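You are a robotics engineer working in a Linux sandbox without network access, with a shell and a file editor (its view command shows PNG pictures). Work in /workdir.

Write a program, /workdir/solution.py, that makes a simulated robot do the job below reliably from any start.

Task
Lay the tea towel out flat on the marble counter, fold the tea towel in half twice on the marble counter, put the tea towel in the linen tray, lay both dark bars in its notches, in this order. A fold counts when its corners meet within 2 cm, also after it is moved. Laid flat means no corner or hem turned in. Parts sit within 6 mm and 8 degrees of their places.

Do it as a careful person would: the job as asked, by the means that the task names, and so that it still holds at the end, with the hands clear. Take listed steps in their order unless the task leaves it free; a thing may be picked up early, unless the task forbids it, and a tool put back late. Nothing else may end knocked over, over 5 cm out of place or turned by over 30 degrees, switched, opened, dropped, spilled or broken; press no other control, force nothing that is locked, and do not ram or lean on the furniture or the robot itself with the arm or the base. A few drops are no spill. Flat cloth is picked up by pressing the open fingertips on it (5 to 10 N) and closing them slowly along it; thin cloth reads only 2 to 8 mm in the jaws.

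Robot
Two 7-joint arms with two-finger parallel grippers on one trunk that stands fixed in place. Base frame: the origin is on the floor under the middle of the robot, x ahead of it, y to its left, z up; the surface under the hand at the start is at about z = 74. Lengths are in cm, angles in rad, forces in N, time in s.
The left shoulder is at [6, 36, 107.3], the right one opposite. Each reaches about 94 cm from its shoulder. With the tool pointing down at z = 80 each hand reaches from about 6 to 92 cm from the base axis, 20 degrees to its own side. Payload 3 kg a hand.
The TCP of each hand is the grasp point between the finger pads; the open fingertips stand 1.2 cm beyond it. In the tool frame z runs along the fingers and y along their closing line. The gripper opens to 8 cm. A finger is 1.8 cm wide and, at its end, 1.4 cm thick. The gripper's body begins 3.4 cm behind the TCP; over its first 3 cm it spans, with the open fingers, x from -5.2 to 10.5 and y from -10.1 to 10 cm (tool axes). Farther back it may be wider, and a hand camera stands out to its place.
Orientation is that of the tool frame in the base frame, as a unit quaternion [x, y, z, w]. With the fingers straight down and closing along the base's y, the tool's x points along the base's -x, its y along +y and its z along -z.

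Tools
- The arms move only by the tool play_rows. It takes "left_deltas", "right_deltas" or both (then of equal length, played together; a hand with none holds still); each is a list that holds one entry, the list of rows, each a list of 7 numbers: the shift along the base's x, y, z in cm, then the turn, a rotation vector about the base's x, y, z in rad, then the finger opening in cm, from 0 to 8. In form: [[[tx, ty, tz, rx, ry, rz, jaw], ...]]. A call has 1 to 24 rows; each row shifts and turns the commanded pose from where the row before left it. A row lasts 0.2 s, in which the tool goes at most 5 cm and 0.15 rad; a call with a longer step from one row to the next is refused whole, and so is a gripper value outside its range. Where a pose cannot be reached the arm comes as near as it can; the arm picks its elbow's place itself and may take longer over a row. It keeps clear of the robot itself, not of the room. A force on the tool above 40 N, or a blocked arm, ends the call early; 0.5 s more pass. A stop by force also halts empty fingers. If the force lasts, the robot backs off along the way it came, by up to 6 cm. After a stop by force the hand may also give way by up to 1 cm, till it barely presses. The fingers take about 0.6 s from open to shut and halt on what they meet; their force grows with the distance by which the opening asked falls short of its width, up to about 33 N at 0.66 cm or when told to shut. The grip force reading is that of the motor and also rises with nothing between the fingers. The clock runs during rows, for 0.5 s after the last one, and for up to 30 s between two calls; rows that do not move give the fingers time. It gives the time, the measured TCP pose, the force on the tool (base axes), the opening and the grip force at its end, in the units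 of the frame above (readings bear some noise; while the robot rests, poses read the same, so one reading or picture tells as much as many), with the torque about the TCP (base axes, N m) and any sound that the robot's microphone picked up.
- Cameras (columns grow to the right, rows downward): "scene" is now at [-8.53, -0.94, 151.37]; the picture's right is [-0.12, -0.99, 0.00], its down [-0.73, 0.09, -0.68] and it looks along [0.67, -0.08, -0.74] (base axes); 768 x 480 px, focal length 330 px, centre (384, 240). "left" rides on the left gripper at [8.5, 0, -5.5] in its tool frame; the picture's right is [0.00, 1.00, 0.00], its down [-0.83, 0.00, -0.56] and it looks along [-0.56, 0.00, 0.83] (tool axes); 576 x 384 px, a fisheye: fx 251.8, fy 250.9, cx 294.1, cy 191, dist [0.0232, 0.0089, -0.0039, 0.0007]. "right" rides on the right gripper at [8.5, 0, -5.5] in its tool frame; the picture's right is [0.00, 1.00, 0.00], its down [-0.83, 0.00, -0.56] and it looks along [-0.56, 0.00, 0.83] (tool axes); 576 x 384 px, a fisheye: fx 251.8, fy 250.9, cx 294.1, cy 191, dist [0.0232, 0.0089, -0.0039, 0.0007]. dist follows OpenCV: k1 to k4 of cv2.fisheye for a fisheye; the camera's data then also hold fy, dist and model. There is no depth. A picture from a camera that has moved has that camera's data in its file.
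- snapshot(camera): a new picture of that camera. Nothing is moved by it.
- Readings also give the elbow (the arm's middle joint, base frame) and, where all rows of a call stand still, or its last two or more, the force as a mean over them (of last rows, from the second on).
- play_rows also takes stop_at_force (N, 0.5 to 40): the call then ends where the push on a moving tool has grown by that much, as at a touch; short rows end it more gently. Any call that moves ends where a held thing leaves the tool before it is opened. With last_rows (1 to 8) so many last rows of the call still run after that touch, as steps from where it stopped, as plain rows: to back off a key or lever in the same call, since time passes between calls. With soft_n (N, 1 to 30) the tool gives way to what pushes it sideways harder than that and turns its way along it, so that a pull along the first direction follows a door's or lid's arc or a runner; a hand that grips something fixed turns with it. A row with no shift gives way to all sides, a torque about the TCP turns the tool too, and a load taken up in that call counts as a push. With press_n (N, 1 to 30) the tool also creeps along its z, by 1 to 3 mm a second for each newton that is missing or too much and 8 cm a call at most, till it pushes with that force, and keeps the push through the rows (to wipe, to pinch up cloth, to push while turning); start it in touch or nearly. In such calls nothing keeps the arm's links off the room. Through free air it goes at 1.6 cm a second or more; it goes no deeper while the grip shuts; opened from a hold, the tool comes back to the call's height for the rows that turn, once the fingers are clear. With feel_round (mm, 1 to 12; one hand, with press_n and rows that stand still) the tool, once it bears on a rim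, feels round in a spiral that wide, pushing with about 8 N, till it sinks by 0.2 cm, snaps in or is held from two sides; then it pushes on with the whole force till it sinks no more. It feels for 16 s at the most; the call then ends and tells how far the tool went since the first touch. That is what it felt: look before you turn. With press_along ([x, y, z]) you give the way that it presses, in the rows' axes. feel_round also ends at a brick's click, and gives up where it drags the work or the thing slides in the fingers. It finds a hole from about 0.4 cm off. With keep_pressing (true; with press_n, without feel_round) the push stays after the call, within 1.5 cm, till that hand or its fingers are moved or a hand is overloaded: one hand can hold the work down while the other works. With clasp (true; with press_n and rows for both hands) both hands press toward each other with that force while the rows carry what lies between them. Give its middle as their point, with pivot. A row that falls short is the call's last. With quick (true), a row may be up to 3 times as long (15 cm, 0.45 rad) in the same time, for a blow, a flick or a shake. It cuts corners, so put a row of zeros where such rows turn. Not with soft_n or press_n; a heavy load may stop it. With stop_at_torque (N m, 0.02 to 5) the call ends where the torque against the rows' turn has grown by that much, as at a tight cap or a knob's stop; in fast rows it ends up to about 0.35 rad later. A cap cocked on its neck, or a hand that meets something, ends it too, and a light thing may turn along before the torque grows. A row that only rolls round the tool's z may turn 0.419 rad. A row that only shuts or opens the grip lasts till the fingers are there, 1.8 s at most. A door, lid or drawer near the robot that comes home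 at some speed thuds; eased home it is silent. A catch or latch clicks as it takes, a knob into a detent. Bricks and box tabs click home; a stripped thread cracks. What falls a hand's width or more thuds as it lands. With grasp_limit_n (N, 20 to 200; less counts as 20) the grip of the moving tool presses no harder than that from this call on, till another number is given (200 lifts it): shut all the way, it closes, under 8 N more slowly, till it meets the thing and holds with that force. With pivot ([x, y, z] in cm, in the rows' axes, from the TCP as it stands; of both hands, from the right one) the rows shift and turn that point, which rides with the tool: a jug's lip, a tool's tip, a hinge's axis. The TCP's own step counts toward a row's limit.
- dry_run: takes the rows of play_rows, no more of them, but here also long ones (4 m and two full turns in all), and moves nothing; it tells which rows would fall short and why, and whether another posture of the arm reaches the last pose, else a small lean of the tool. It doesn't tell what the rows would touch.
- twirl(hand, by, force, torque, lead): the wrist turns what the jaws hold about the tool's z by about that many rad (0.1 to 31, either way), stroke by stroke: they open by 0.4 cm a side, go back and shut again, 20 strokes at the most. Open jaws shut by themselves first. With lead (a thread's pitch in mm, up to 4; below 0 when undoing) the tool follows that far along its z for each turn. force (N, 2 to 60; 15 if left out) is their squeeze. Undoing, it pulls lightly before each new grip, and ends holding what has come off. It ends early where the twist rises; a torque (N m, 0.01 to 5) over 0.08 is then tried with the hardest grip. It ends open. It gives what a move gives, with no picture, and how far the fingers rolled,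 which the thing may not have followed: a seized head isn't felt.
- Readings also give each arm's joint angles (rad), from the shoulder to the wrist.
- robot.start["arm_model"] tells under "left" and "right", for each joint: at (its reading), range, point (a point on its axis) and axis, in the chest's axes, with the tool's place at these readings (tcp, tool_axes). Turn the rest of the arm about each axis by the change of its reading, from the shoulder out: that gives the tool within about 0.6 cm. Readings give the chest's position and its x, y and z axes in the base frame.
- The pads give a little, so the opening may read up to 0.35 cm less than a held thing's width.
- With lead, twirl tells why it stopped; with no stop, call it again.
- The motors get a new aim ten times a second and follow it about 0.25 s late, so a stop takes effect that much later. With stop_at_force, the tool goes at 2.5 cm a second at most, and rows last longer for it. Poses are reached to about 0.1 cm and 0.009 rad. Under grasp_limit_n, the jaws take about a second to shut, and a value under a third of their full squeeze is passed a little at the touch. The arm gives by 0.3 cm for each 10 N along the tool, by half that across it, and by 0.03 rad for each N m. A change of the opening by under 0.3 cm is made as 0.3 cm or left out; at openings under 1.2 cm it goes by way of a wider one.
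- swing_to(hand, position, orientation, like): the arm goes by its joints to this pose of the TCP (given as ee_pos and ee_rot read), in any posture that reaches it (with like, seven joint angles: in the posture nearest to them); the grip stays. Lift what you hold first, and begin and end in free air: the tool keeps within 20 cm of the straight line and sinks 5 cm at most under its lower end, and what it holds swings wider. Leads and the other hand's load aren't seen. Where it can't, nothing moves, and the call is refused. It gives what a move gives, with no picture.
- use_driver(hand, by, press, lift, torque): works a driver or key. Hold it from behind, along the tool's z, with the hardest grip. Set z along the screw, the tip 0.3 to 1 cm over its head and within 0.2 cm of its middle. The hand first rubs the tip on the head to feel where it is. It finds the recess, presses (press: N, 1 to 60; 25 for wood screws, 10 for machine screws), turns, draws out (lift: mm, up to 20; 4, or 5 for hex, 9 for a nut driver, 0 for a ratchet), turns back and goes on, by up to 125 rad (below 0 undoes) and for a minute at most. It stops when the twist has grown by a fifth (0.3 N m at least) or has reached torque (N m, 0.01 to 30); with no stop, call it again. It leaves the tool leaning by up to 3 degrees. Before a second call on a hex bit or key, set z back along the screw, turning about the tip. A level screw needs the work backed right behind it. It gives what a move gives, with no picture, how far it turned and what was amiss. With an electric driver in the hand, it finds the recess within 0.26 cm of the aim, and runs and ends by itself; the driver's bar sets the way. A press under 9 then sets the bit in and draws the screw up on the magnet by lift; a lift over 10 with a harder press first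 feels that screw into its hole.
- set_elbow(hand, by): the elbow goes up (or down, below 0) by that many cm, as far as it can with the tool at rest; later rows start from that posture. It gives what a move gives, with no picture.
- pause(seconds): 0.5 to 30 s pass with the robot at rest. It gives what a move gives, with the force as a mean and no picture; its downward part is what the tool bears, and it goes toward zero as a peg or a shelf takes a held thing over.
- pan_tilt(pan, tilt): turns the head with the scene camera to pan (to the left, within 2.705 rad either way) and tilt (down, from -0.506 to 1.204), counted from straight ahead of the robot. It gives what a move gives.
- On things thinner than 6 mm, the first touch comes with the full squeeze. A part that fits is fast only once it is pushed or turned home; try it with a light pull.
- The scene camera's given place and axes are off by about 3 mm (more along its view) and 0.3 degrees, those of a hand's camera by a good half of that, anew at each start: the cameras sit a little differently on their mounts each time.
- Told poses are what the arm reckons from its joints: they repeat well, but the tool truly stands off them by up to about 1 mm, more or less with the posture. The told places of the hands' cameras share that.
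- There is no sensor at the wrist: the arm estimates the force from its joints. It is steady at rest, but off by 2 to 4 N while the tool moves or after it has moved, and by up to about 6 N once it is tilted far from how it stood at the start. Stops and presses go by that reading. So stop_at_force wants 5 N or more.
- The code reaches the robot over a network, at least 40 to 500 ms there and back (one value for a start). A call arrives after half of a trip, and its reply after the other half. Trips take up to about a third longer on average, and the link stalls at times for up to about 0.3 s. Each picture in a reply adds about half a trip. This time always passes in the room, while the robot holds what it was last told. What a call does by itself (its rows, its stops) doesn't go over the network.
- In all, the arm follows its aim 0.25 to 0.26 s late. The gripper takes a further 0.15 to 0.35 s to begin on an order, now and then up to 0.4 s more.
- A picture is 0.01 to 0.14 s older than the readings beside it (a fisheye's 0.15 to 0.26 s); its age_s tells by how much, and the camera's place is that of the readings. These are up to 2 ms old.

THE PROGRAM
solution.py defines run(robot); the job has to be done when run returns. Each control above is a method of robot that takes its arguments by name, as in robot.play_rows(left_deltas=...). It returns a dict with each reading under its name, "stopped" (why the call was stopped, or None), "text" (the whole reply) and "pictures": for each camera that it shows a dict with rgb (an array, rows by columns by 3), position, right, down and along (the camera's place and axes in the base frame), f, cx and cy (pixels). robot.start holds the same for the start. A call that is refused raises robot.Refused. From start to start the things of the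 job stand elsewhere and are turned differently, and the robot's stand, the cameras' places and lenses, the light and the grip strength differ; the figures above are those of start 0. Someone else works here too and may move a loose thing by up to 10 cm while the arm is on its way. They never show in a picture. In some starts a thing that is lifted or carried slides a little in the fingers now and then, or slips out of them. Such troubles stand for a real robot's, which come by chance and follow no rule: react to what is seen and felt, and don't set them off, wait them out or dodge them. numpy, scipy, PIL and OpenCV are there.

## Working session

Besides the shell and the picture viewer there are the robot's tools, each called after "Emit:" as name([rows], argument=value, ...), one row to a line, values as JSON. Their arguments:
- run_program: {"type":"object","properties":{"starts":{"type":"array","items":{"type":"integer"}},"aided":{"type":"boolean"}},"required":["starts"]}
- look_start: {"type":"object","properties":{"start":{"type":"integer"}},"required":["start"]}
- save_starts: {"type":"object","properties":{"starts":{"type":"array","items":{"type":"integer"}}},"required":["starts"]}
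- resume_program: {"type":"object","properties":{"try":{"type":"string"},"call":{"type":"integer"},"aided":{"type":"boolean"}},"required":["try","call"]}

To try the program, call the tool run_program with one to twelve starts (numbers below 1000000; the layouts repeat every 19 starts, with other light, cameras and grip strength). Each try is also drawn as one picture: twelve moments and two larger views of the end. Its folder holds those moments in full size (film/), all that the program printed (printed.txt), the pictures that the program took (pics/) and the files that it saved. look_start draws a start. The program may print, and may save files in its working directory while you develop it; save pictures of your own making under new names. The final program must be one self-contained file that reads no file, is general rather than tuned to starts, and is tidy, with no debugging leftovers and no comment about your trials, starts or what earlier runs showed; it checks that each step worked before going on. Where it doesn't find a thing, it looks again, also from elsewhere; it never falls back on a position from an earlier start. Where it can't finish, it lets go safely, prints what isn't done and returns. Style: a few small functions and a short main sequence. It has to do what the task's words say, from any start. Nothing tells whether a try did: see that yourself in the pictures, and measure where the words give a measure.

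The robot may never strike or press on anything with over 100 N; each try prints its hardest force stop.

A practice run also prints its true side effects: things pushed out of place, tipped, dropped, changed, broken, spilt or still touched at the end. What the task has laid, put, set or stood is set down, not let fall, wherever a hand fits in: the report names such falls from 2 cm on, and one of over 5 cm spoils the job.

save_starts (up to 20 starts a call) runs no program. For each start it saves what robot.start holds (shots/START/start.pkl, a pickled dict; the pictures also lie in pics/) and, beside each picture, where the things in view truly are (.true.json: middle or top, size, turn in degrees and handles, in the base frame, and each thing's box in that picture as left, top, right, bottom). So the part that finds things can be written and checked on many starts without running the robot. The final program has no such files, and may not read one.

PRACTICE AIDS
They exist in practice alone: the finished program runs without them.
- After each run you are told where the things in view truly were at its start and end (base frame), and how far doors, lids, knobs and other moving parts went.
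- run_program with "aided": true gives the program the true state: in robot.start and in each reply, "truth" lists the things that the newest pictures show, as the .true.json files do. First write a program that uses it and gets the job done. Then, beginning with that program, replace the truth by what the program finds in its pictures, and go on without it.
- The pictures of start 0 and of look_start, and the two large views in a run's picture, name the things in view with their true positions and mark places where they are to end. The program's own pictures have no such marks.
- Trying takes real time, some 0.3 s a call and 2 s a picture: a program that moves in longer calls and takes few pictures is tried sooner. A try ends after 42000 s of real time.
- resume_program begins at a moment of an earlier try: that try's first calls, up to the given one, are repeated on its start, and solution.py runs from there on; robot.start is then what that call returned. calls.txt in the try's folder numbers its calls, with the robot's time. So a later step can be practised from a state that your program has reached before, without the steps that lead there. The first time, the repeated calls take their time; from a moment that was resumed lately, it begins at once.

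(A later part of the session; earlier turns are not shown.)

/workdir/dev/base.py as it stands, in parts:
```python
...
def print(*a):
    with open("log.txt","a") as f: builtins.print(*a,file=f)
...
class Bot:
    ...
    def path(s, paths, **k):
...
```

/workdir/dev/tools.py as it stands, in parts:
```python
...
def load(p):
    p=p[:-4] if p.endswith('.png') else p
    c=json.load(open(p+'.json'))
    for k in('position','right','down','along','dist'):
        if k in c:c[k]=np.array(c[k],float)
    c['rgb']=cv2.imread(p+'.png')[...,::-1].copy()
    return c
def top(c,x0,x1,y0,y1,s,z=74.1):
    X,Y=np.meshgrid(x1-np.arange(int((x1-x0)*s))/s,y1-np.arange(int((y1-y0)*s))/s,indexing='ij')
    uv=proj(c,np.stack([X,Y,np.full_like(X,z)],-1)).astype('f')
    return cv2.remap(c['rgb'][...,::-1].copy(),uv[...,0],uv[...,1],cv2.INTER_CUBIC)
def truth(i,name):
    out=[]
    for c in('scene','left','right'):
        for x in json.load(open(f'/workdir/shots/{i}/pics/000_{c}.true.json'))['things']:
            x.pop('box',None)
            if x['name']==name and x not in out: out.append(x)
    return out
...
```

View /workdir/v/a.png

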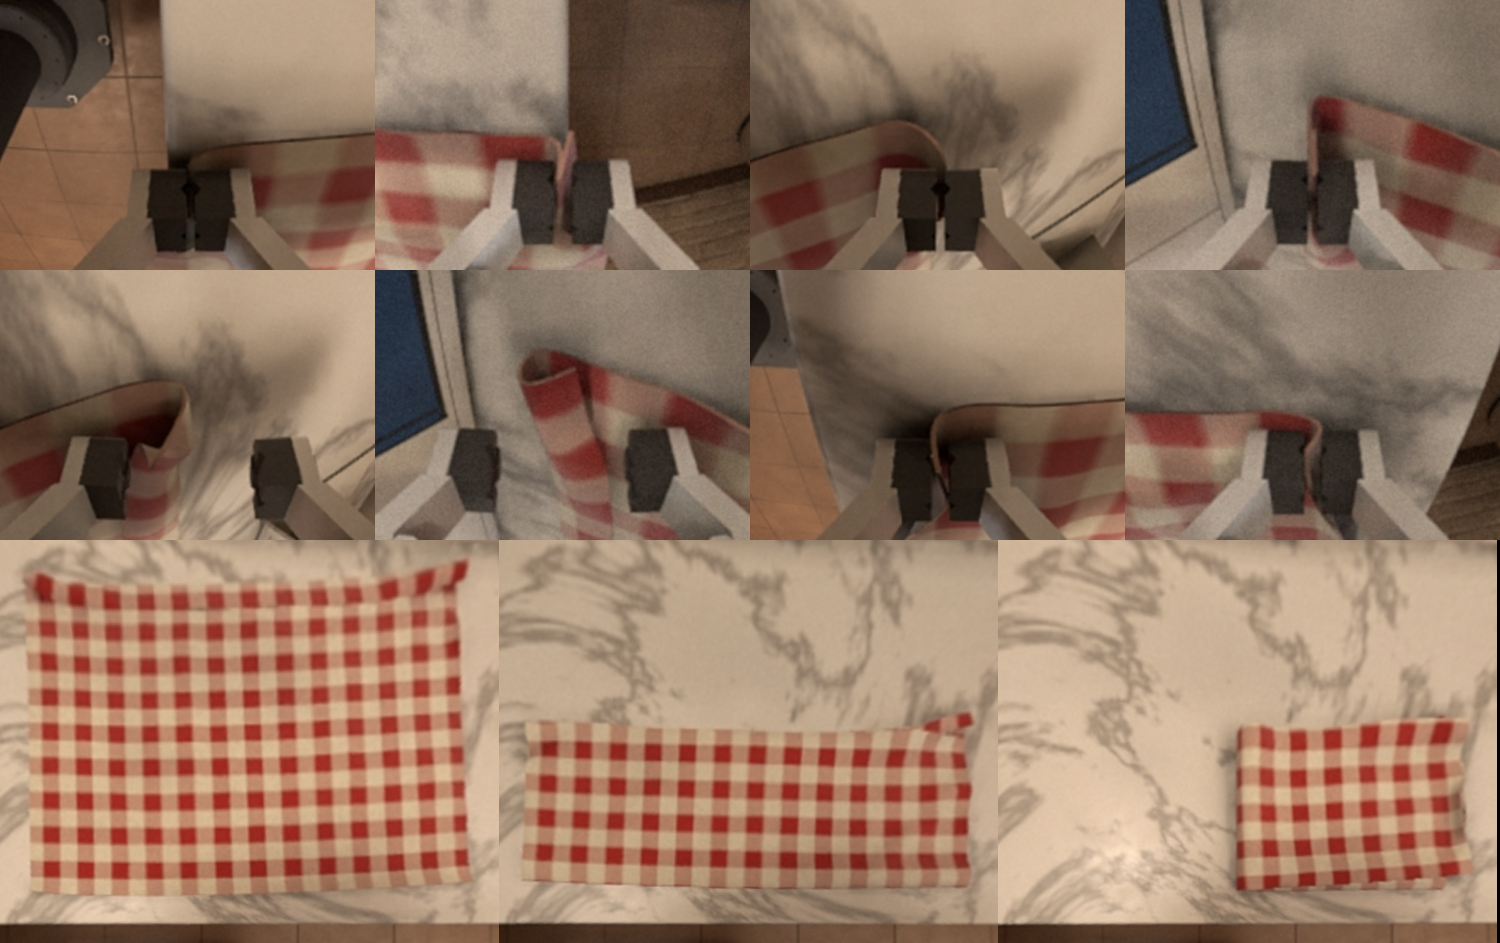

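```bash
cd /workdir; ls; ls dev runs v; cat dev/base.py; cat dev/tools.py; cat dev/sheet.py
```

```text
dev
pics
runs
shots
solution.py
start0
v
dev:
base.py
e1.py
e2.py
e3.py
e4.py
e5.py
e6.py
sheet.py
tools.py

runs:
002_start0
003_start0
003_start1
003_start7
003_start8
004_start0
004_start1
004_start15
004_start16
004_start4
004_start7
004_start8
004_start9
005_start0
005_start12
005_start18
005_start2
005_start3
005_start6
006_start2
007_start2

v:
a.png
b.png
m0.png
m12.png
m18.png
m6.png
t0.png
t1.png
import time
import builtins
def print(*a):
    with open("log.txt","a") as f: builtins.print(*a,file=f)
import numpy as np
import cv2
from scipy.spatial.transform import Rotation as Rot, Slerp

HANDS = ("left", "right")
DOWN = Rot.from_quat([0, 1, 0, 0])

def tool(yaw=0.0, lean=0.0, roll=0.0):
    return Rot.from_euler("z", yaw, degrees=True) * Rot.from_euler("y", -lean, degrees=True) * Rot.from_euler("x", roll, degrees=True) * DOWN

def project(c, P):
    d = np.asarray(P, float) - c["position"]
    x, y, z = d @ c["right"], d @ c["down"], d @ c["along"]
    if "dist" in c:
        r = np.maximum(np.hypot(x, y), 1e-9); th = np.arctan2(r, z); k = c["dist"]
        td = th * (1 + k[0]*th**2 + k[1]*th**4 + k[2]*th**6 + k[3]*th**8)
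        return np.stack([c["cx"] + c["f"]*td*x/r, c["cy"] + c["fy"]*td*y/r], -1)
    return np.stack([c["cx"] + c["f"]*x/z, c["cy"] + c["f"]*y/z], -1)

class Bot:
    def __init__(s, robot):
        s.r = robot; s.last = robot.start
        s.jaw = {h: (8.0 if s.last[h + "_opening"] > 7.5 else 0.0 if s.last[h + "_opening"] < 1 else s.last[h + "_opening"]) for h in HANDS}
    def pos(s, h): return np.array(s.last[h + "_ee_pos"], float)
    def rot(s, h): return Rot.from_quat(s.last[h + "_ee_rot"])
    def note(s, tag=""):
        l = s.last
        print(f"[{l['t']:.1f}] {tag}", *[f"{h[0]}:{l[h+'_ee_pos']} F{l[h+'_force']} o{l[h+'_opening']} g{l[h+'_grip_force']}" for h in HANDS if h+'_ee_pos' in l], l["stopped"] or "")
    def call(s, name, **k):
        r = getattr(s.r, name)(**k)
        s.last = {**s.last, **r}
        return r
    def path(s, paths, **k):
        n = len(next(iter(paths.values())))
        rows = {}
        for h, pts in paths.items():
            p, R = s.pos(h), s.rot(h); rows[h] = []
            for q, Q, j in pts:
                rows[h].append([*map(float, q - p), *map(float, (Q * R.inv()).as_rotvec()), float(j)]); p, R = q, Q
            s.jaw[h] = pts[-1][2]
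        for i in range(0, n, 24):
            r = s.call("play_rows", **{h + "_deltas": [rows[h][i:i+24]] for h in rows}, **k)
            if r["stopped"]: break
        return r
    def move(s, step=4.0, n=1, opts={}, **goals):
        g = {}
        for h, a in goals.items():
            a = list(a) + [None] * (3 - len(a))
            p = s.pos(h) if a[0] is None else np.array(a[0], float)
            R = s.rot(h) if a[1] is None else a[1]
            j = s.jaw[h] if a[2] is None else a[2]
            g[h] = (p, R, j)
            n = max(n, int(np.ceil(np.linalg.norm(p - s.pos(h)) / step)), int(np.ceil((R * s.rot(h).inv()).magnitude() / 0.14)))
        t = np.arange(1, n + 1) / n
        paths = {h: [(s.pos(h) + (p - s.pos(h)) * a, Rot.from_rotvec((R * s.rot(h).inv()).as_rotvec() * a) * s.rot(h), j) for a in t] for h, (p, R, j) in g.items()}
        return s.path(paths, **opts)
    def snap(s, cam):
        r = s.r.snapshot(camera=cam)
        s.truth = r.get("truth")
        return r["pictures"][cam]
    def thing(s, name):
        t = s.truth
        if isinstance(t, dict): t = t["things"]
        return [x for x in t if x["name"] == name]
    def pinch(s, hands, width, force=7, steps=8):
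        rows = [[0,0,0,0,0,0,float(width)]]*1 + [[0,0,0,0,0,0,float(j)] for j in np.linspace(width, 0, steps + 1)[1:]]
        r = s.call("play_rows", **{h + "_deltas": [rows] for h in hands}, press_n=force)
        for h in hands: s.jaw[h] = 0
        return r
    def corners(s):
        t = s.last["truth"]
        tw = [x for x in t if x["name"] == "tea towel"]
        if not tw: return None
        print("   corners", tw[0]["own_corners"], tw[0]["lies_open"], tw[0]["top_z"])
        return np.array(tw[0]["own_corners"])

SHOULDER = {"left": np.array([6, 36, 107.3]), "right": np.array([6, -36, 107.3])}
def stretch(h, p, R):
    z = R.apply([0, 0, 1]); v = np.asarray(p) - 20.7 * z - SHOULDER[h]
    par = v @ z
    return np.hypot(par, np.linalg.norm(v - par * z) - 8.8)
def fit(h, p, R, lim=68):
    d = np.asarray(p, float) - SHOULDER[h]; d[2] = 0; d /= np.linalg.norm(d)
    ax = np.cross(d, [0, 0, 1])
    for a in np.radians(np.arange(0, 80, 2)):
        Q = Rot.from_rotvec(ax * a) * R
        if stretch(h, p, Q) <= lim: break
    return (np.asarray(p, float), Q)
def unit(v):
    v = np.array(v, float); v[2] = 0
    return v / np.linalg.norm(v)
def heading(u): return np.degrees(np.arctan2(u[1], u[0]))
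def go(b, tag, step=4.0, **g):
    r = b.move(step=step, **{h: (*fit(h, a[0], a[1]), a[2] if len(a) > 2 else None) for h, a in g.items()})
    b.note(tag)
    if any(np.linalg.norm(b.pos(h) - a[0]) > 0.8 for h, a in g.items()): print("SHORT", r["text"].split("head pan")[-1])
    return b.corners()

def pinch2(b, h, w, force=7, mode=0):
    b.call("play_rows", **{k + "_deltas": [[[0,0,0,0,0,0,float(w)]]*3] for k in h}, press_n=force); b.note("press")
    if mode == 0:
        rows = [[0,0,0,0,0,0,float(j)] for j in np.arange(w - .7, 1.3, -.7)] + [[0,0,0,0,0,0,0.0]]
        r = b.call("play_rows", **{k + "_deltas": [rows] for k in h})
    else:
        r = b.call("play_rows", **{k + "_deltas": [[[0,0,0,0,0,0,0.0]]] for k in h})
    for k in h: b.jaw[k] = 0
    b.note(f"pinch{mode}")
def redmap(c, x0, x1, y0, y1, s):
    X, Y = np.meshgrid(np.arange(x0, x1, 1/s), np.arange(y0, y1, 1/s), indexing="ij")
    uv = project(c, np.stack([X, Y, np.full_like(X, 74.2)], -1)).astype("f")
    im = cv2.remap(c["rgb"], uv[..., 0], uv[..., 1], cv2.INTER_LINEAR).astype(float) + 1
    return X, Y, (im[..., 0] - im[..., 1]) / (im[..., 0] + im[..., 1])
def bisector(c, p):
    X, Y, a = redmap(c, p[0]-5, p[0]+5, p[1]-5, p[1]+5, 5)
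    m = (a > np.percentile(a, 30) + 0.07) & (np.hypot(X-p[0], Y-p[1]) < 4.5)
    return unit([X[m].mean()-p[0], Y[m].mean()-p[1], 0])
def corner_pinch(b, h, c, u, d=2.6, w=3.2, shots=True, mode=0):
    g = np.array([*(c + d * u)[:2], 0]); R = tool(heading(u))
    go(b, "over", **{h: (g + [0, 0, 86], R, w)})
    u = bisector(b.snap(h), c); print("bisector", heading(u))
    g = np.array([*(c + d * u)[:2], 0]); R = tool(heading(u))
    b.move(step=3, **{h: (g + [0, 0, 78], R, w)})
    b.move(step=2, **{h: (g + [0, 0, 75.4], R, w)})
    pinch2(b, [h], w, mode=mode)
    if shots: b.snap(h)
    return g
def ry(a): return Rot.from_euler("y", -a, degrees=True)
def rx(a): return Rot.from_euler("x", a, degrees=True)
def hem_pinch(b, G, w=4.4, force=7, z=75.4):
    hs = list(G)
    up = lambda z: {h: (np.array([G[h][0][0], G[h][0][1], z]), G[h][1], w) for h in hs}
    b.move(**up(82)); b.move(step=2.5, **up(z))
    zz = lambda js: {k + "_deltas": [[[0,0,0,0,0,0,float(j)] for j in js]] for k in hs}
    b.call("play_rows", **zz([w]*2 + list(np.linspace(w, 1.4, 5)[1:])), press_n=force); b.note("press")
    b.call("play_rows", **zz([0])); b.note("shut")
    for h in hs: b.jaw[h] = 0; b.snap(h)
def curve(b, step=2.5, **W):
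    pts = {h: [(b.pos(h), b.rot(h))] + [(np.array(p, float), R) for p, R in w] for h, w in W.items()}
    out = {h: [] for h in W}
    for i in range(len(next(iter(W.values())))):
        n = max(max(int(np.ceil(np.linalg.norm(q[i+1][0] - q[i][0]) / step)), int(np.ceil((q[i+1][1] * q[i][1].inv()).magnitude() / .14))) for q in pts.values())
        for h, q in pts.items():
            (p, P), (r, Q) = q[i], q[i+1]
            out[h] += [(p + (r - p) * a, Rot.from_rotvec((Q * P.inv()).as_rotvec() * a) * P, b.jaw[h]) for a in np.arange(1, n + 1) / n]
    b.path(out); b.note("curve")
    return b.corners()
import cv2,numpy as np,json,pickle,glob,os,sys
def proj(c,P):
    d=np.asarray(P,float)-c['position']
    x,y,z=d@c['right'],d@c['down'],d@c['along']
    if 'dist' in c:
        r=np.maximum(np.hypot(x,y),1e-9);th=np.arctan2(r,z);k=c['dist']
        td=th*(1+k[0]*th**2+k[1]*th**4+k[2]*th**6+k[3]*th**8)
        return np.stack([c['cx']+c['f']*td*x/r,c['cy']+c['fy']*td*y/r],-1)
    return np.stack([c['cx']+c['f']*x/z,c['cy']+c['f']*y/z],-1)
def load(p):
    p=p[:-4] if p.endswith('.png') else p
    c=json.load(open(p+'.json'))
    for k in('position','right','down','along','dist'):
        if k in c:c[k]=np.array(c[k],float)
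    c['rgb']=cv2.imread(p+'.png')[...,::-1].copy()
    return c
def top(c,x0,x1,y0,y1,s,z=74.1):
    X,Y=np.meshgrid(x1-np.arange(int((x1-x0)*s))/s,y1-np.arange(int((y1-y0)*s))/s,indexing='ij')
    uv=proj(c,np.stack([X,Y,np.full_like(X,z)],-1)).astype('f')
    return cv2.remap(c['rgb'][...,::-1].copy(),uv[...,0],uv[...,1],cv2.INTER_CUBIC)
def truth(i,name):
    out=[]
    for c in('scene','left','right'):
        for x in json.load(open(f'/workdir/shots/{i}/pics/000_{c}.true.json'))['things']:
            x.pop('box',None)
            if x['name']==name and x not in out: out.append(x)
    return out
def grid(ims,n):
    h=max(i.shape[0] for i in ims);w=max(i.shape[1] for i in ims)
    ims=[cv2.copyMakeBorder(i,0,h-i.shape[0],0,w-i.shape[1],0) for i in ims]
    while len(ims)%n: ims.append(ims[0]*0)
    return np.vstack([np.hstack(ims[i:i+n]) for i in range(0,len(ims),n)])
import sys;sys.path.insert(0,'/workdir/dev')
from tools import *
d=sys.argv[1]; n=int(sys.argv[2]); sc=float(sys.argv[3])
ps=sorted(p for p in glob.glob(d+'/pics/*.png') if not os.path.basename(p).startswith('000'))
if len(sys.argv)>4: ps=eval('ps['+sys.argv[4]+']')
out=[]
for p in ps:
    im=cv2.imread(p)
    im=im[0:384,96:672] if 'scene' in p else im
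    im=cv2.resize(im[:340,48:528],None,fx=sc,fy=sc,interpolation=cv2.INTER_AREA)
    cv2.putText(im,os.path.basename(p)[:-4],(5,14),0,.45,(0,255,0),1); out.append(im)
cv2.imwrite('/workdir/v/a.png',grid(out,n))
```

```bash
cd /workdir; cat dev/e5.py; echo ------; cat dev/e6.py; cat shots/0/pics/*scene*.true.json | head -c 3000; ls shots/0 shots/0/pics
```

```text
def close(b, hs, w, mode, force):
    z = lambda js: {k + "_deltas": [[[0,0,0,0,0,0,float(j)] for j in js]] for k in hs}
    if mode == "slow":
        b.call("play_rows", **z([w]*2 + list(np.linspace(w, 1.3, int(np.ceil((w-1.3)/.5))+1)[1:])), press_n=force)
        b.call("play_rows", **z([0]))
    elif mode == "slowall":
        b.call("play_rows", **z([w]*2 + list(np.linspace(w, 0, int(np.ceil(w/.5))+1)[1:])), press_n=force)
    elif mode == "fast":
        b.call("play_rows", **z([w]*3), press_n=force)
        b.call("play_rows", **z([0]))
    elif mode == "limit":
        b.call("play_rows", **z([w]*3 + [0]), press_n=force, grasp_limit_n=40)
    for k in hs: b.jaw[k] = 0
def run(robot):
    b = Bot(robot); b.call("pause", seconds=0.5); b.snap("left")
    C = np.array(b.thing("tea towel")[0]["own_corners"])
    hs = ["left", "right"]
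    trials = [("pleat", 3.2, "slow", 7), ("pleat", 5, "slow", 7), ("pleat", 5, "fast", 7), ("pleat", 3.2, "fast", 7),
              ("hem", 4, "slow", 7), ("hem", 4, "fast", 7), ("hem", 6, "slow", 7), ("bias", 3.2, "slow", 7), ("bias", 5, "slow", 7), ("bias", 5, "fast", 7)]
    for n, (kind, w, mode, force) in enumerate(trials):
        t = (0.3, 0.75, 0.52)[n % 3]
        G = {}
        for h, (a, c), s in (("left", (0, 3), -1), ("right", (1, 2), 1)):
            p = C[a] + (C[c] - C[a]) * t; p[2] = 0
            ins, yaw = {"pleat": (1.0, 90 * s), "hem": (0.3, 0), "bias": (3.5, 45 * s)}[kind]
            G[h] = (p + [0, s * ins, 0], tool(yaw))
        up = lambda z, j, dy=0: {h: (G[h][0] + [0, dy * (1 if h == "left" else -1), z], G[h][1], j) for h in hs}
        b.move(**up(78, w)); b.move(step=1.5, **up(75.4, w))
        t0 = b.last["t"]
        close(b, hs, w, mode, force)
        res = [(b.last[h + "_opening"], b.last[h + "_grip_force"], b.last[h + "_ee_pos"][2], b.last[h + "_force"][2]) for h in hs]
        t1 = b.last["t"] - t0
        b.move(step=1.5, **up(78.5, 0))
        builtins.print(n, kind, w, mode, round(t1, 1), res, [(b.last[h + "_opening"], b.last[h + "_grip_force"]) for h in hs], (b.last["stopped"] or "")[:60])
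        for h in hs: b.snap(h)
        b.move(step=1.5, **up(76, 0)); b.move(**up(76, 5)); b.move(**up(80, 5))
        C2 = b.corners()
        if C2 is not None: C = C2
    go(b, "look", left=([48, 16, 108], tool(0), 8), right=([48, -19, 108], tool(0), 8)); b.snap("left")
------
F, cy = 40.4, -4
def near_pinch(b, C):
    o = np.argsort(C[:, 0])[:2]; o = o[np.argsort(-C[o, 1])]
    a, c = C[o[0]], C[o[1]]; e = unit(c - a); n = np.array([-e[1], e[0], 0])
    hem_pinch(b, {"left": (a + 1.6 * e + 0.2 * n, tool(heading(e))), "right": (c - 1.6 * e + 0.2 * n, tool(heading(-e)))})
    return o
def look(b):
    go(b, "look", left=([F+8, cy+22, 106], tool(0), 4.4), right=([F+6, cy-18, 104], tool(0), 4.4)); b.snap("left")
    C = np.array(b.thing("tea towel")[0]["own_corners"])
    builtins.print(C.tolist(), b.thing("tea towel")[0]["lies_open"], b.thing("tea towel")[0]["top_z"])
    return C
def run(robot):
    b = Bot(robot); b.call("pause", seconds=0.5); b.snap("left")
    C = np.array(b.thing("tea towel")[0]["own_corners"])
    C[:2, 0] += [0.4, 1.0]
    near_pinch(b, C)
    yl, yr = cy + 37.5, cy - 4
    both = lambda pts, **k: curve(b, left=[([x, yl, z], ry(l) * tool(-90)) for x, z, l in pts], right=[([x, yr, z], ry(l) * tool(90)) for x, z, l in pts], **k)
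    both([(F+4, 90, 0), (F+4, 111, 0), (F-3, 111, 0)], step=3.5); b.snap("scene")
    both([(F-3, 98, 0), (F+10, 84, 10), (F+24, 80, 30), (F+34, 77, 30)], step=2.5); b.snap("scene"); b.snap("left"); b.snap("right")
    b.move(left=(None, None, 3.5), right=(None, None, 3.5)); b.corners(); b.snap("left"); b.snap("right")
    both([(F+34, 83, 30)])
    C = look(b)
    # fold 1
    o = near_pinch(b, C)
    far = [k for k in range(4) if k not in o]; far = sorted(far, key=lambda k: -C[k, 1])
    yl, yr = b.pos("left")[1], b.pos("right")[1]
    both([(F+0, 82, 0), (F+2, 96, 0)], step=2.5); b.snap("left"); b.snap("right")
    C = np.array(b.thing("tea towel")[0]["own_corners"]); xf = C[far, 0].mean(); print("far", C[far])
    both([(xf-12, 91, 0), (xf-6, 85, 0), (xf-3, 80, 0)], step=2); b.snap("left"); b.snap("right")
    C = np.array(b.thing("tea towel")[0]["own_corners"]); print("far", C[far])
    curve(b, step=1.5, left=[([C[far[0], 0] - 1.2, C[far[0], 1] - 1.6, 76], tool(-90))], right=[([C[far[1], 0] - 1.2, C[far[1], 1] + 1.6, 76], tool(90))])
    b.snap("left"); b.snap("right")
    b.move(left=(None, None, 4), right=(None, None, 4)); b.corners(); b.snap("left"); b.snap("right")
    b.move(left=(b.pos("left") + [0, 0, 6],), right=(b.pos("right") + [0, 0, 6],))
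    C = look(b)
    # fold 2
    l = (C[o[0]] + C[far[0]]) / 2; r = (C[o[1]] + C[far[1]]) / 2
    e = unit(r - l); n = np.array([-e[1], e[0], 0])
    b.move(right=([F+6, cy-40, 104], tool(0)))
    p = l - 8.4 * n + 0.2 * e
    hem_pinch(b, {"left": (p, tool(heading(n)))})
    R = tool(heading(n)); q = r - 8.4 * n
    at = lambda s, z: [*(p + e * s)[:2], z]
    curve(b, left=[(at(1, 82), R), (at(8, 91), R), (at(20, 94), R)]); b.snap("left"); b.snap("scene")
    curve(b, left=[(at(31, 89), R), (at(38, 82), R)]); b.snap("left")
    C = np.array(b.thing("tea towel")[0]["own_corners"]); r = (C[o[1]] + C[far[1]]) / 2; q = r - 8.4 * n - 1.2 * e
    curve(b, step=1.5, left=[([q[0], q[1], 76.4], R)]); b.snap("left")
    b.move(left=(None, None, 4)); b.corners(); b.snap("left")
    b.move(left=(b.pos("left") + [0, 0, 6],))
    C = look(b)
{"time_s": 0.0, "things": [{"name": "tea towel", "centre": [66.6, 24.0, 76.1], "corners": [[51.0, 19.4, 74.1], [57.3, 14.7, 74.2], [79.5, 32.3, 75.3], [73.3, 34.6, 74.4]], "top_z": 81.4, "own_corners": [[51.0, 19.4, 74.1], [65.8, 16.9, 74.1], [74.7, 32.6, 74.1], [68.4, 25.5, 81.4]], "lies_open": 0.22, "box": [247, 209, 307, 275]}, {"name": "marble counter", "top": [75.0, -9.0, 74.0], "size": [101.0, 59.0], "yaw": 90.0}, {"name": "linen tray", "top": [73.5, -47.0, 74.8], "size": [21.6, 26.8], "yaw": -90.0}, {"name": "dark bar", "centre": [51.5, -42.7, 74.8], "size": [24.4, 1.6, 1.6], "yaw": -93.0, "tilt": 0, "foot_top_z": [74.0, 75.6], "box": [457, 247, 538, 258]}, {"name": "dark bar", "centre": [56.5, -46.5, 74.8], "size": [24.4, 1.6, 1.6], "yaw": -92.0, "tilt": 0, "foot_top_z": [74.0, 75.6], "box": [464, 233, 542, 245]}, {"name": "wing nut", "centre": [55.0, 47.5, 75.2], "size": [4.2, 1.7, 2.3], "yaw": -120.0, "tilt": 0, "foot_top_z": [74.0, 76.3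], "box": [183, 267, 196, 276]}, {"name": "thick washer", "centre": [66.5, 48.5, 74.4], "size": [2.5, 2.5, 0.8], "yaw": -90.0, "tilt": 0, "foot_top_z": [74.0, 74.8], "box": [193, 240, 203, 248]}, {"name": "pusher block", "centre": [74.0, 47.5, 75.8], "size": [4.0, 4.0, 3.6], "yaw": -90.0, "tilt": 0, "foot_top_z": [74.0, 77.6], "box": [196, 215, 214, 232]}, {"name": "linen tray", "centre": [73.5, -47.0, 76.3], "size": [22.8, 28.0, 4.6], "yaw": -90.0, "tilt": 0, "foot_top_z": [74.0, 78.6], "box": [445, 172, 539, 237]}, {"name": "wing nut", "centre": [59.5, 54.5, 75.2], "size": [4.2, 1.7, 2.3], "yaw": -70.0, "tilt": 0, "foot_top_z": [74.0, 76.3], "box": [160, 257, 177, 266]}]}shots/0:
pics
start.pkl

shots/0/pics:
000_left.json
000_left.png
000_left.true.json
000_right.json
000_right.png
000_right.true.json
000_scene.json
000_scene.png
000_scene.true.json
```

View /workdir/start0/pics/000_scene.png

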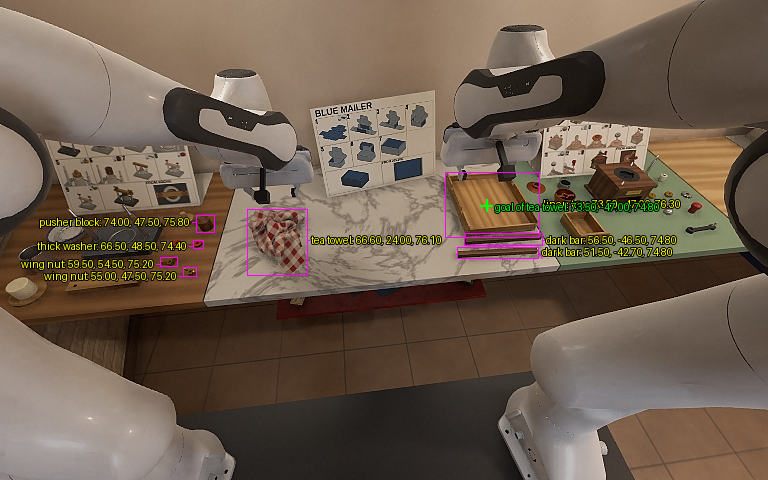

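```bash
cd /workdir; cat runs/007_start2/calls.txt | tail -45; ls runs/007_start2/pics | grep png | tr '\n' ' '; cat dev/e4.py
```

```text
65 115.2 s play_rows
66 115.4 s snapshot
67 115.7 s snapshot
68 117.1 s play_rows
69 120.2 s play_rows
70 120.5 s snapshot
71 123.7 s play_rows
72 125.1 s play_rows
73 128.1 s play_rows
74 133.8 s play_rows
75 134.1 s snapshot
76 134.4 s snapshot
77 137.2 s play_rows
78 137.4 s snapshot
79 137.8 s snapshot
80 141.0 s play_rows
81 141.2 s snapshot
82 141.5 s snapshot
83 143.1 s play_rows
84 143.3 s snapshot
85 143.7 s snapshot
86 145.1 s play_rows
87 145.3 s snapshot
88 145.6 s snapshot
89 146.8 s play_rows
90 150.1 s play_rows
91 150.3 s snapshot
92 152.3 s play_rows
93 154.6 s play_rows
94 155.9 s play_rows
95 159.0 s play_rows
96 164.7 s play_rows
97 164.9 s snapshot
98 168.3 s play_rows
99 168.6 s snapshot
100 168.9 s snapshot
101 171.6 s play_rows
102 171.8 s snapshot
103 173.6 s play_rows
104 173.8 s snapshot
105 175.2 s play_rows
106 175.5 s snapshot
107 176.7 s play_rows
108 179.2 s play_rows
109 179.4 s snapshot
064_scene.png 066_left.png 073_left.png 074_right.png 076_scene.png 080_scene.png 081_left.png 082_right.png 084_left.png 085_right.png 089_left.png 095_left.png 096_right.png 099_left.png 100_right.png 102_left.png 103_right.png 105_left.png 106_right.png 109_left.png 110_right.png 113_left.png 121_left.png 123_left.png 124_scene.png 126_left.png 128_left.png 130_left.png 134_left.png def run(robot):
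    b = Bot(robot)
    b.truth = robot.start["truth"]
    cx, cy, _ = b.thing("marble counter")[0]["top"]
    F = cx - 29.5
    tw = b.thing("tea towel")[0]
    C = np.array(tw["own_corners"])
    key = int(round(C[0][0] * 10)) % 2
    away = int(round(C[0][1] * 10)) % 2
    builtins.print("mode", key, "away", away)
    u = unit(np.array(tw["centre"]) - C[0]); u = Rot.from_euler("z", -10, degrees=True).apply(u)
    g = corner_pinch(b, "left", C[0], u, mode=key)
    go(b, "up", left=([g[0], g[1], 105], tool(-20)), right=([F+5, cy-35, 105], tool(40)))
    go(b, "hang", left=([F+10, cy+10, 134], tool(-70)))
    go(b, "hang2", step=3, left=([F+10, cy-4, 131], tool(-90)))
    go(b, "lay", step=3, left=([F+10, cy+32, 90], tool(-90)))
    C = go(b, "drag", step=3, left=([F+10, cy+47, 80], tool(-90)), right=([F+8, cy+3, 106], tool(0)))
    b.snap("right")
    g = corner_pinch(b, "right", C[2], unit(C[0] - C[2]), mode=key)
    go(b, "up", right=([g[0], g[1], 84], tool(90)))
    C = go(b, "both", left=([F+6, cy+44, 108], tool(-90)), right=([F+6, cy-6.5, 108], tool(90)))
    go(b, "front", left=([F-1, cy+44, 100], tool(-90)), right=([F-1, cy-6.5, 100], tool(90)))
    C = go(b, "lay", step=2.5, left=([F+26, cy+44, 82], tool(-90)), right=([F+26, cy-6.5, 82], tool(90)))
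    go(b, "down", step=2.5, right=([F+26, cy-6.5, 77.5], tool(90)))
    b.move(n=1, right=(None, None, 4))
    C = go(b, "look", right=([F+6, cy+10, 108], tool(0), 3.2))
    b.snap("right")
    g = corner_pinch(b, "right", C[1], unit(unit(C[0] - C[1]) + unit(C[2] - C[1])), mode=key)
    go(b, "up", right=([g[0], g[1], 88], tool(45)))
    yl, yr = cy + 40, cy - 0.5
    C = go(b, "both", left=([F+14, yl, 114], tool(-90)), right=([F+14, yr, 114], tool(90)))
    b.snap("scene")
    if away:
        go(b, "front", left=([F-4, yl, 112], tool(-120)), right=([F-4, yr, 112], tool(120)))
        go(b, "low", left=([F-3, yl, 82], tool(-135)), right=([F-3, yr, 82], tool(135)))
        b.snap("scene")
        go(b, "drag", step=3, left=([F+20, yl, 79], tool(-135)), right=([F+20, yr, 79], tool(135)))
        go(b, "drag", step=3, left=([F+31, yl, 76], tool(-135)), right=([F+31, yr, 76], tool(135)))
    else:
        go(b, "back", left=([F+31, yl, 110], tool(-45)), right=([F+31, yr, 110], tool(45)))
        b.snap("scene")
        go(b, "lay", step=2.5, left=([F+22, yl, 100], tool(-45)), right=([F+22, yr, 100], tool(45)))
        go(b, "lay", step=2.5, left=([F+2, yl, 76], tool(-45)), right=([F+2, yr, 76], tool(45)))
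    b.snap("scene")
    b.move(n=1, left=(None, None, 4), right=(None, None, 4)); b.corners()
    b.move(left=(b.pos("left") + [0, 0, 10],), right=(b.pos("right") + [0, 0, 10],))
    C = go(b, "look", left=([F+8, cy+20, 108], tool(0), 8), right=([F+8, cy-15, 108], tool(0), 8))
    b.snap("left"); b.snap("right"); b.snap("scene")
```

View /workdir/runs/007_start2/pics/134_left.png

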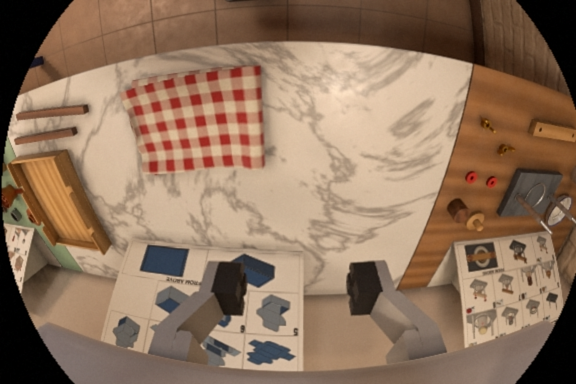

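View /workdir/runs/002_start0/pics/003_right.png

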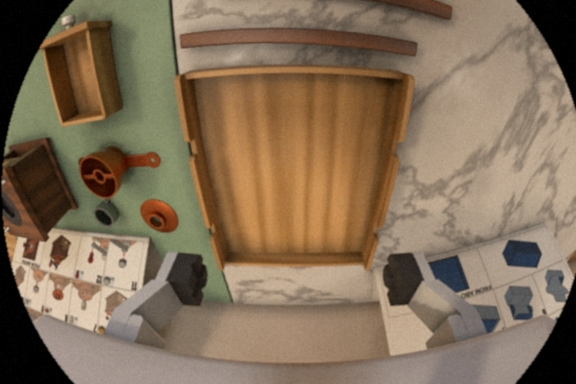

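```bash
cd /workdir; ls runs/007_start2 runs/007_start2/film runs/002_start0/pics; tail -5 runs/007_start2/log.txt; cat runs/007_start2/printed.txt | tail
```

```text
runs/002_start0/pics:
000_left.json
000_left.png
000_right.json
000_right.png
000_scene.json
000_scene.png
002_left.json
002_left.png
003_right.json
003_right.png
004_scene.json
004_scene.png
006_right.json
006_right.png
010_left.json
010_left.png
014_left.json
014_left.png
016_left.json
016_left.png
017_scene.json
017_scene.png
019_scene.json
019_scene.png
021_scene.json
021_scene.png
023_scene.json
023_scene.png

runs/007_start2:
calls.txt
film
film.png
log.txt
pics
printed.txt
solution.py

runs/007_start2/film:
00_85s.png
01_86s.png
02_101s.png
03_105s.png
04_112s.png
05_120s.png
06_128s.png
07_145s.png
08_155s.png
09_165s.png
10_179s.png
11_180s.png
[173.6] curve l:[50.77, -7.08, 76.42] F[0.7, 1.4, 2.2] o0.7 g10.7 r:[46.39, -44.0, 104.0] F[-0.6, -2.2, -1.9] o4.4 g0.1 
   corners [[54.7, -3.1, 76.5], [59.5, -8.3, 75.2], [59.0, -8.5, 74.2], [58.2, -3.5, 78.1]] 0.22 78.3
   corners [[58.5, -9.5, 74.5], [59.7, -8.3, 74.6], [59.0, -8.5, 74.2], [60.3, -9.8, 74.7]] 0.24 76.6
[179.2] look l:[48.28, 18.0, 106.03] F[0.5, 0.2, 0.3] o4.4 g0.1 r:[46.36, -21.95, 104.01] F[-0.2, -1.0, 0.0] o4.4 g0.1 
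   corners [[58.6, -9.5, 74.3], [59.8, -8.3, 74.5], [59.0, -8.5, 74.2], [60.4, -9.7, 74.5]] 0.24 76.5
[[73.4, 34.4, 76.5], [75.1, -9.9, 74.9], [44.3, -11.1, 74.5], [43.4, 34.5, 74.8]] 0.91 76.5
[[58.4, 34.4, 75.3], [59.9, -10.2, 75.4], [59.2, -10.5, 74.3], [59.9, 34.4, 75.7]] 0.47 75.7
[[58.6, -9.5, 74.3], [59.8, -8.3, 74.5], [59.0, -8.5, 74.2], [60.4, -9.7, 74.5]] 0.24 76.5
```

```bash
cd /workdir; cat > /tmp/a.py <<'E'
import sys;sys.path.insert(0,'/workdir/dev')
from tools import *
ims=[]
for p in ('003_right','006_right'):
    c=load('runs/002_start0/pics/'+p); print(c['position'],c['along'])
    im=top(c,56,91,-62,-32,18,z=78.6)
    for x in range(58,91,2):
        r=int((91-x)*18); cv2.line(im,(0,r),(12,r),(0,255,0),1); cv2.putText(im,str(x),(14,r+4),0,.35,(0,255,0),1)
    ims.append(im)
cv2.imwrite('v/a.png',np.hstack(ims))
for i in range(19):
    t=truth(i,'marble counter')[0]['top']; print(i,t[0]-29.5,t[1],[(b['centre'][:2],b['yaw']) for b in truth(i,'dark bar')][:2], truth(i,'tea towel')[0]['own_corners'][0])
E
python /tmp/a.py
```

```text
[ 56.93 -47.17 101.46] [ 5.636e-01 -4.000e-04 -8.260e-01]
[ 68.44 -20.54  93.42] [ 0.0031 -0.5631 -0.8264]
0 45.5 -9.0 [([51.5, -42.7], -93.0), ([56.5, -46.5], -92.0)] [51.0, 19.4, 74.1]
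1 35.400000000000006 1.0 [([41.1, -30.4], -88.0), ([45.8, -35.5], -91.0)] [47.0, 38.2, 74.1]
2 40.400000000000006 -4.0 [([45.6, -32.2], -95.0), ([50.4, -37.3], -91.0)] [47.2, 24.6, 74.1]
3 40.5 -9.0 [([43.6, -43.6], -92.0), ([49.4, -45.6], -79.0)] [47.6, 22.1, 74.1]
4 40.5 -4.0 [([46.2, -42.7], -90.0), ([51.3, -41.4], -88.0)] [49.2, 35.3, 74.1]
5 45.5 -9.0 [([50.3, -46.6], -90.0), ([55.4, -50.1], 94.0)] [55.2, 24.0, 74.1]
6 40.5 -14.0 [([44.4, -49.2], -87.0), ([49.7, -51.8], -95.0)] [44.7, 15.0, 74.1]
7 30.5 -14.0 [([34.4, -50.7], -100.0), ([40.2, -51.5], -90.0)] [41.4, 24.2, 74.1]
8 40.400000000000006 -4.0 [([44.0, -40.4], -94.0), ([50.0, -38.5], -91.0)] [49.0, 34.7, 74.1]
9 35.400000000000006 1.0 [([39.1, -29.6], -92.0), ([45.3, -44.2], -96.0)] [35.4, 32.4, 74.1]
10 45.400000000000006 1.0 [([47.9, -31.1], -93.0), ([55.3, -25.4], 82.0)] [47.8, 39.8, 74.1]
11 40.400000000000006 -14.0 [([44.4, -38.0], 82.0), ([49.6, -50.7], -90.0)] [48.5, 22.6, 74.1]
12 40.400000000000006 1.0 [([44.8, -37.4], -93.0), ([51.1, -37.2], -95.0)] [44.1, 34.7, 74.1]
13 50.400000000000006 1.0 [([55.4, -30.2], -90.0), ([60.0, -37.9], -91.0)] [52.7, 33.6, 74.1]
14 45.400000000000006 6.0 [([50.5, -26.4], -93.0), ([54.5, -30.7], -90.0)] [45.5, 37.3, 74.1]
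15 50.400000000000006 6.0 [([55.4, -19.7], -96.0), ([61.2, -32.0], -91.0)] [57.6, 40.1, 74.1]
16 45.400000000000006 -4.0 [([48.3, -41.7], -94.0), ([54.2, -33.9], -98.0)] [59.0, 34.9, 74.1]
17 40.5 -4.0 [([45.0, -40.8], -95.0), ([50.9, -41.0], 92.0)] [44.4, 31.5, 74.1]
18 45.400000000000006 -4.0 [([49.6, -42.7], -96.0), ([55.5, -33.6], -87.0)] [49.5, 24.2, 74.1]
```

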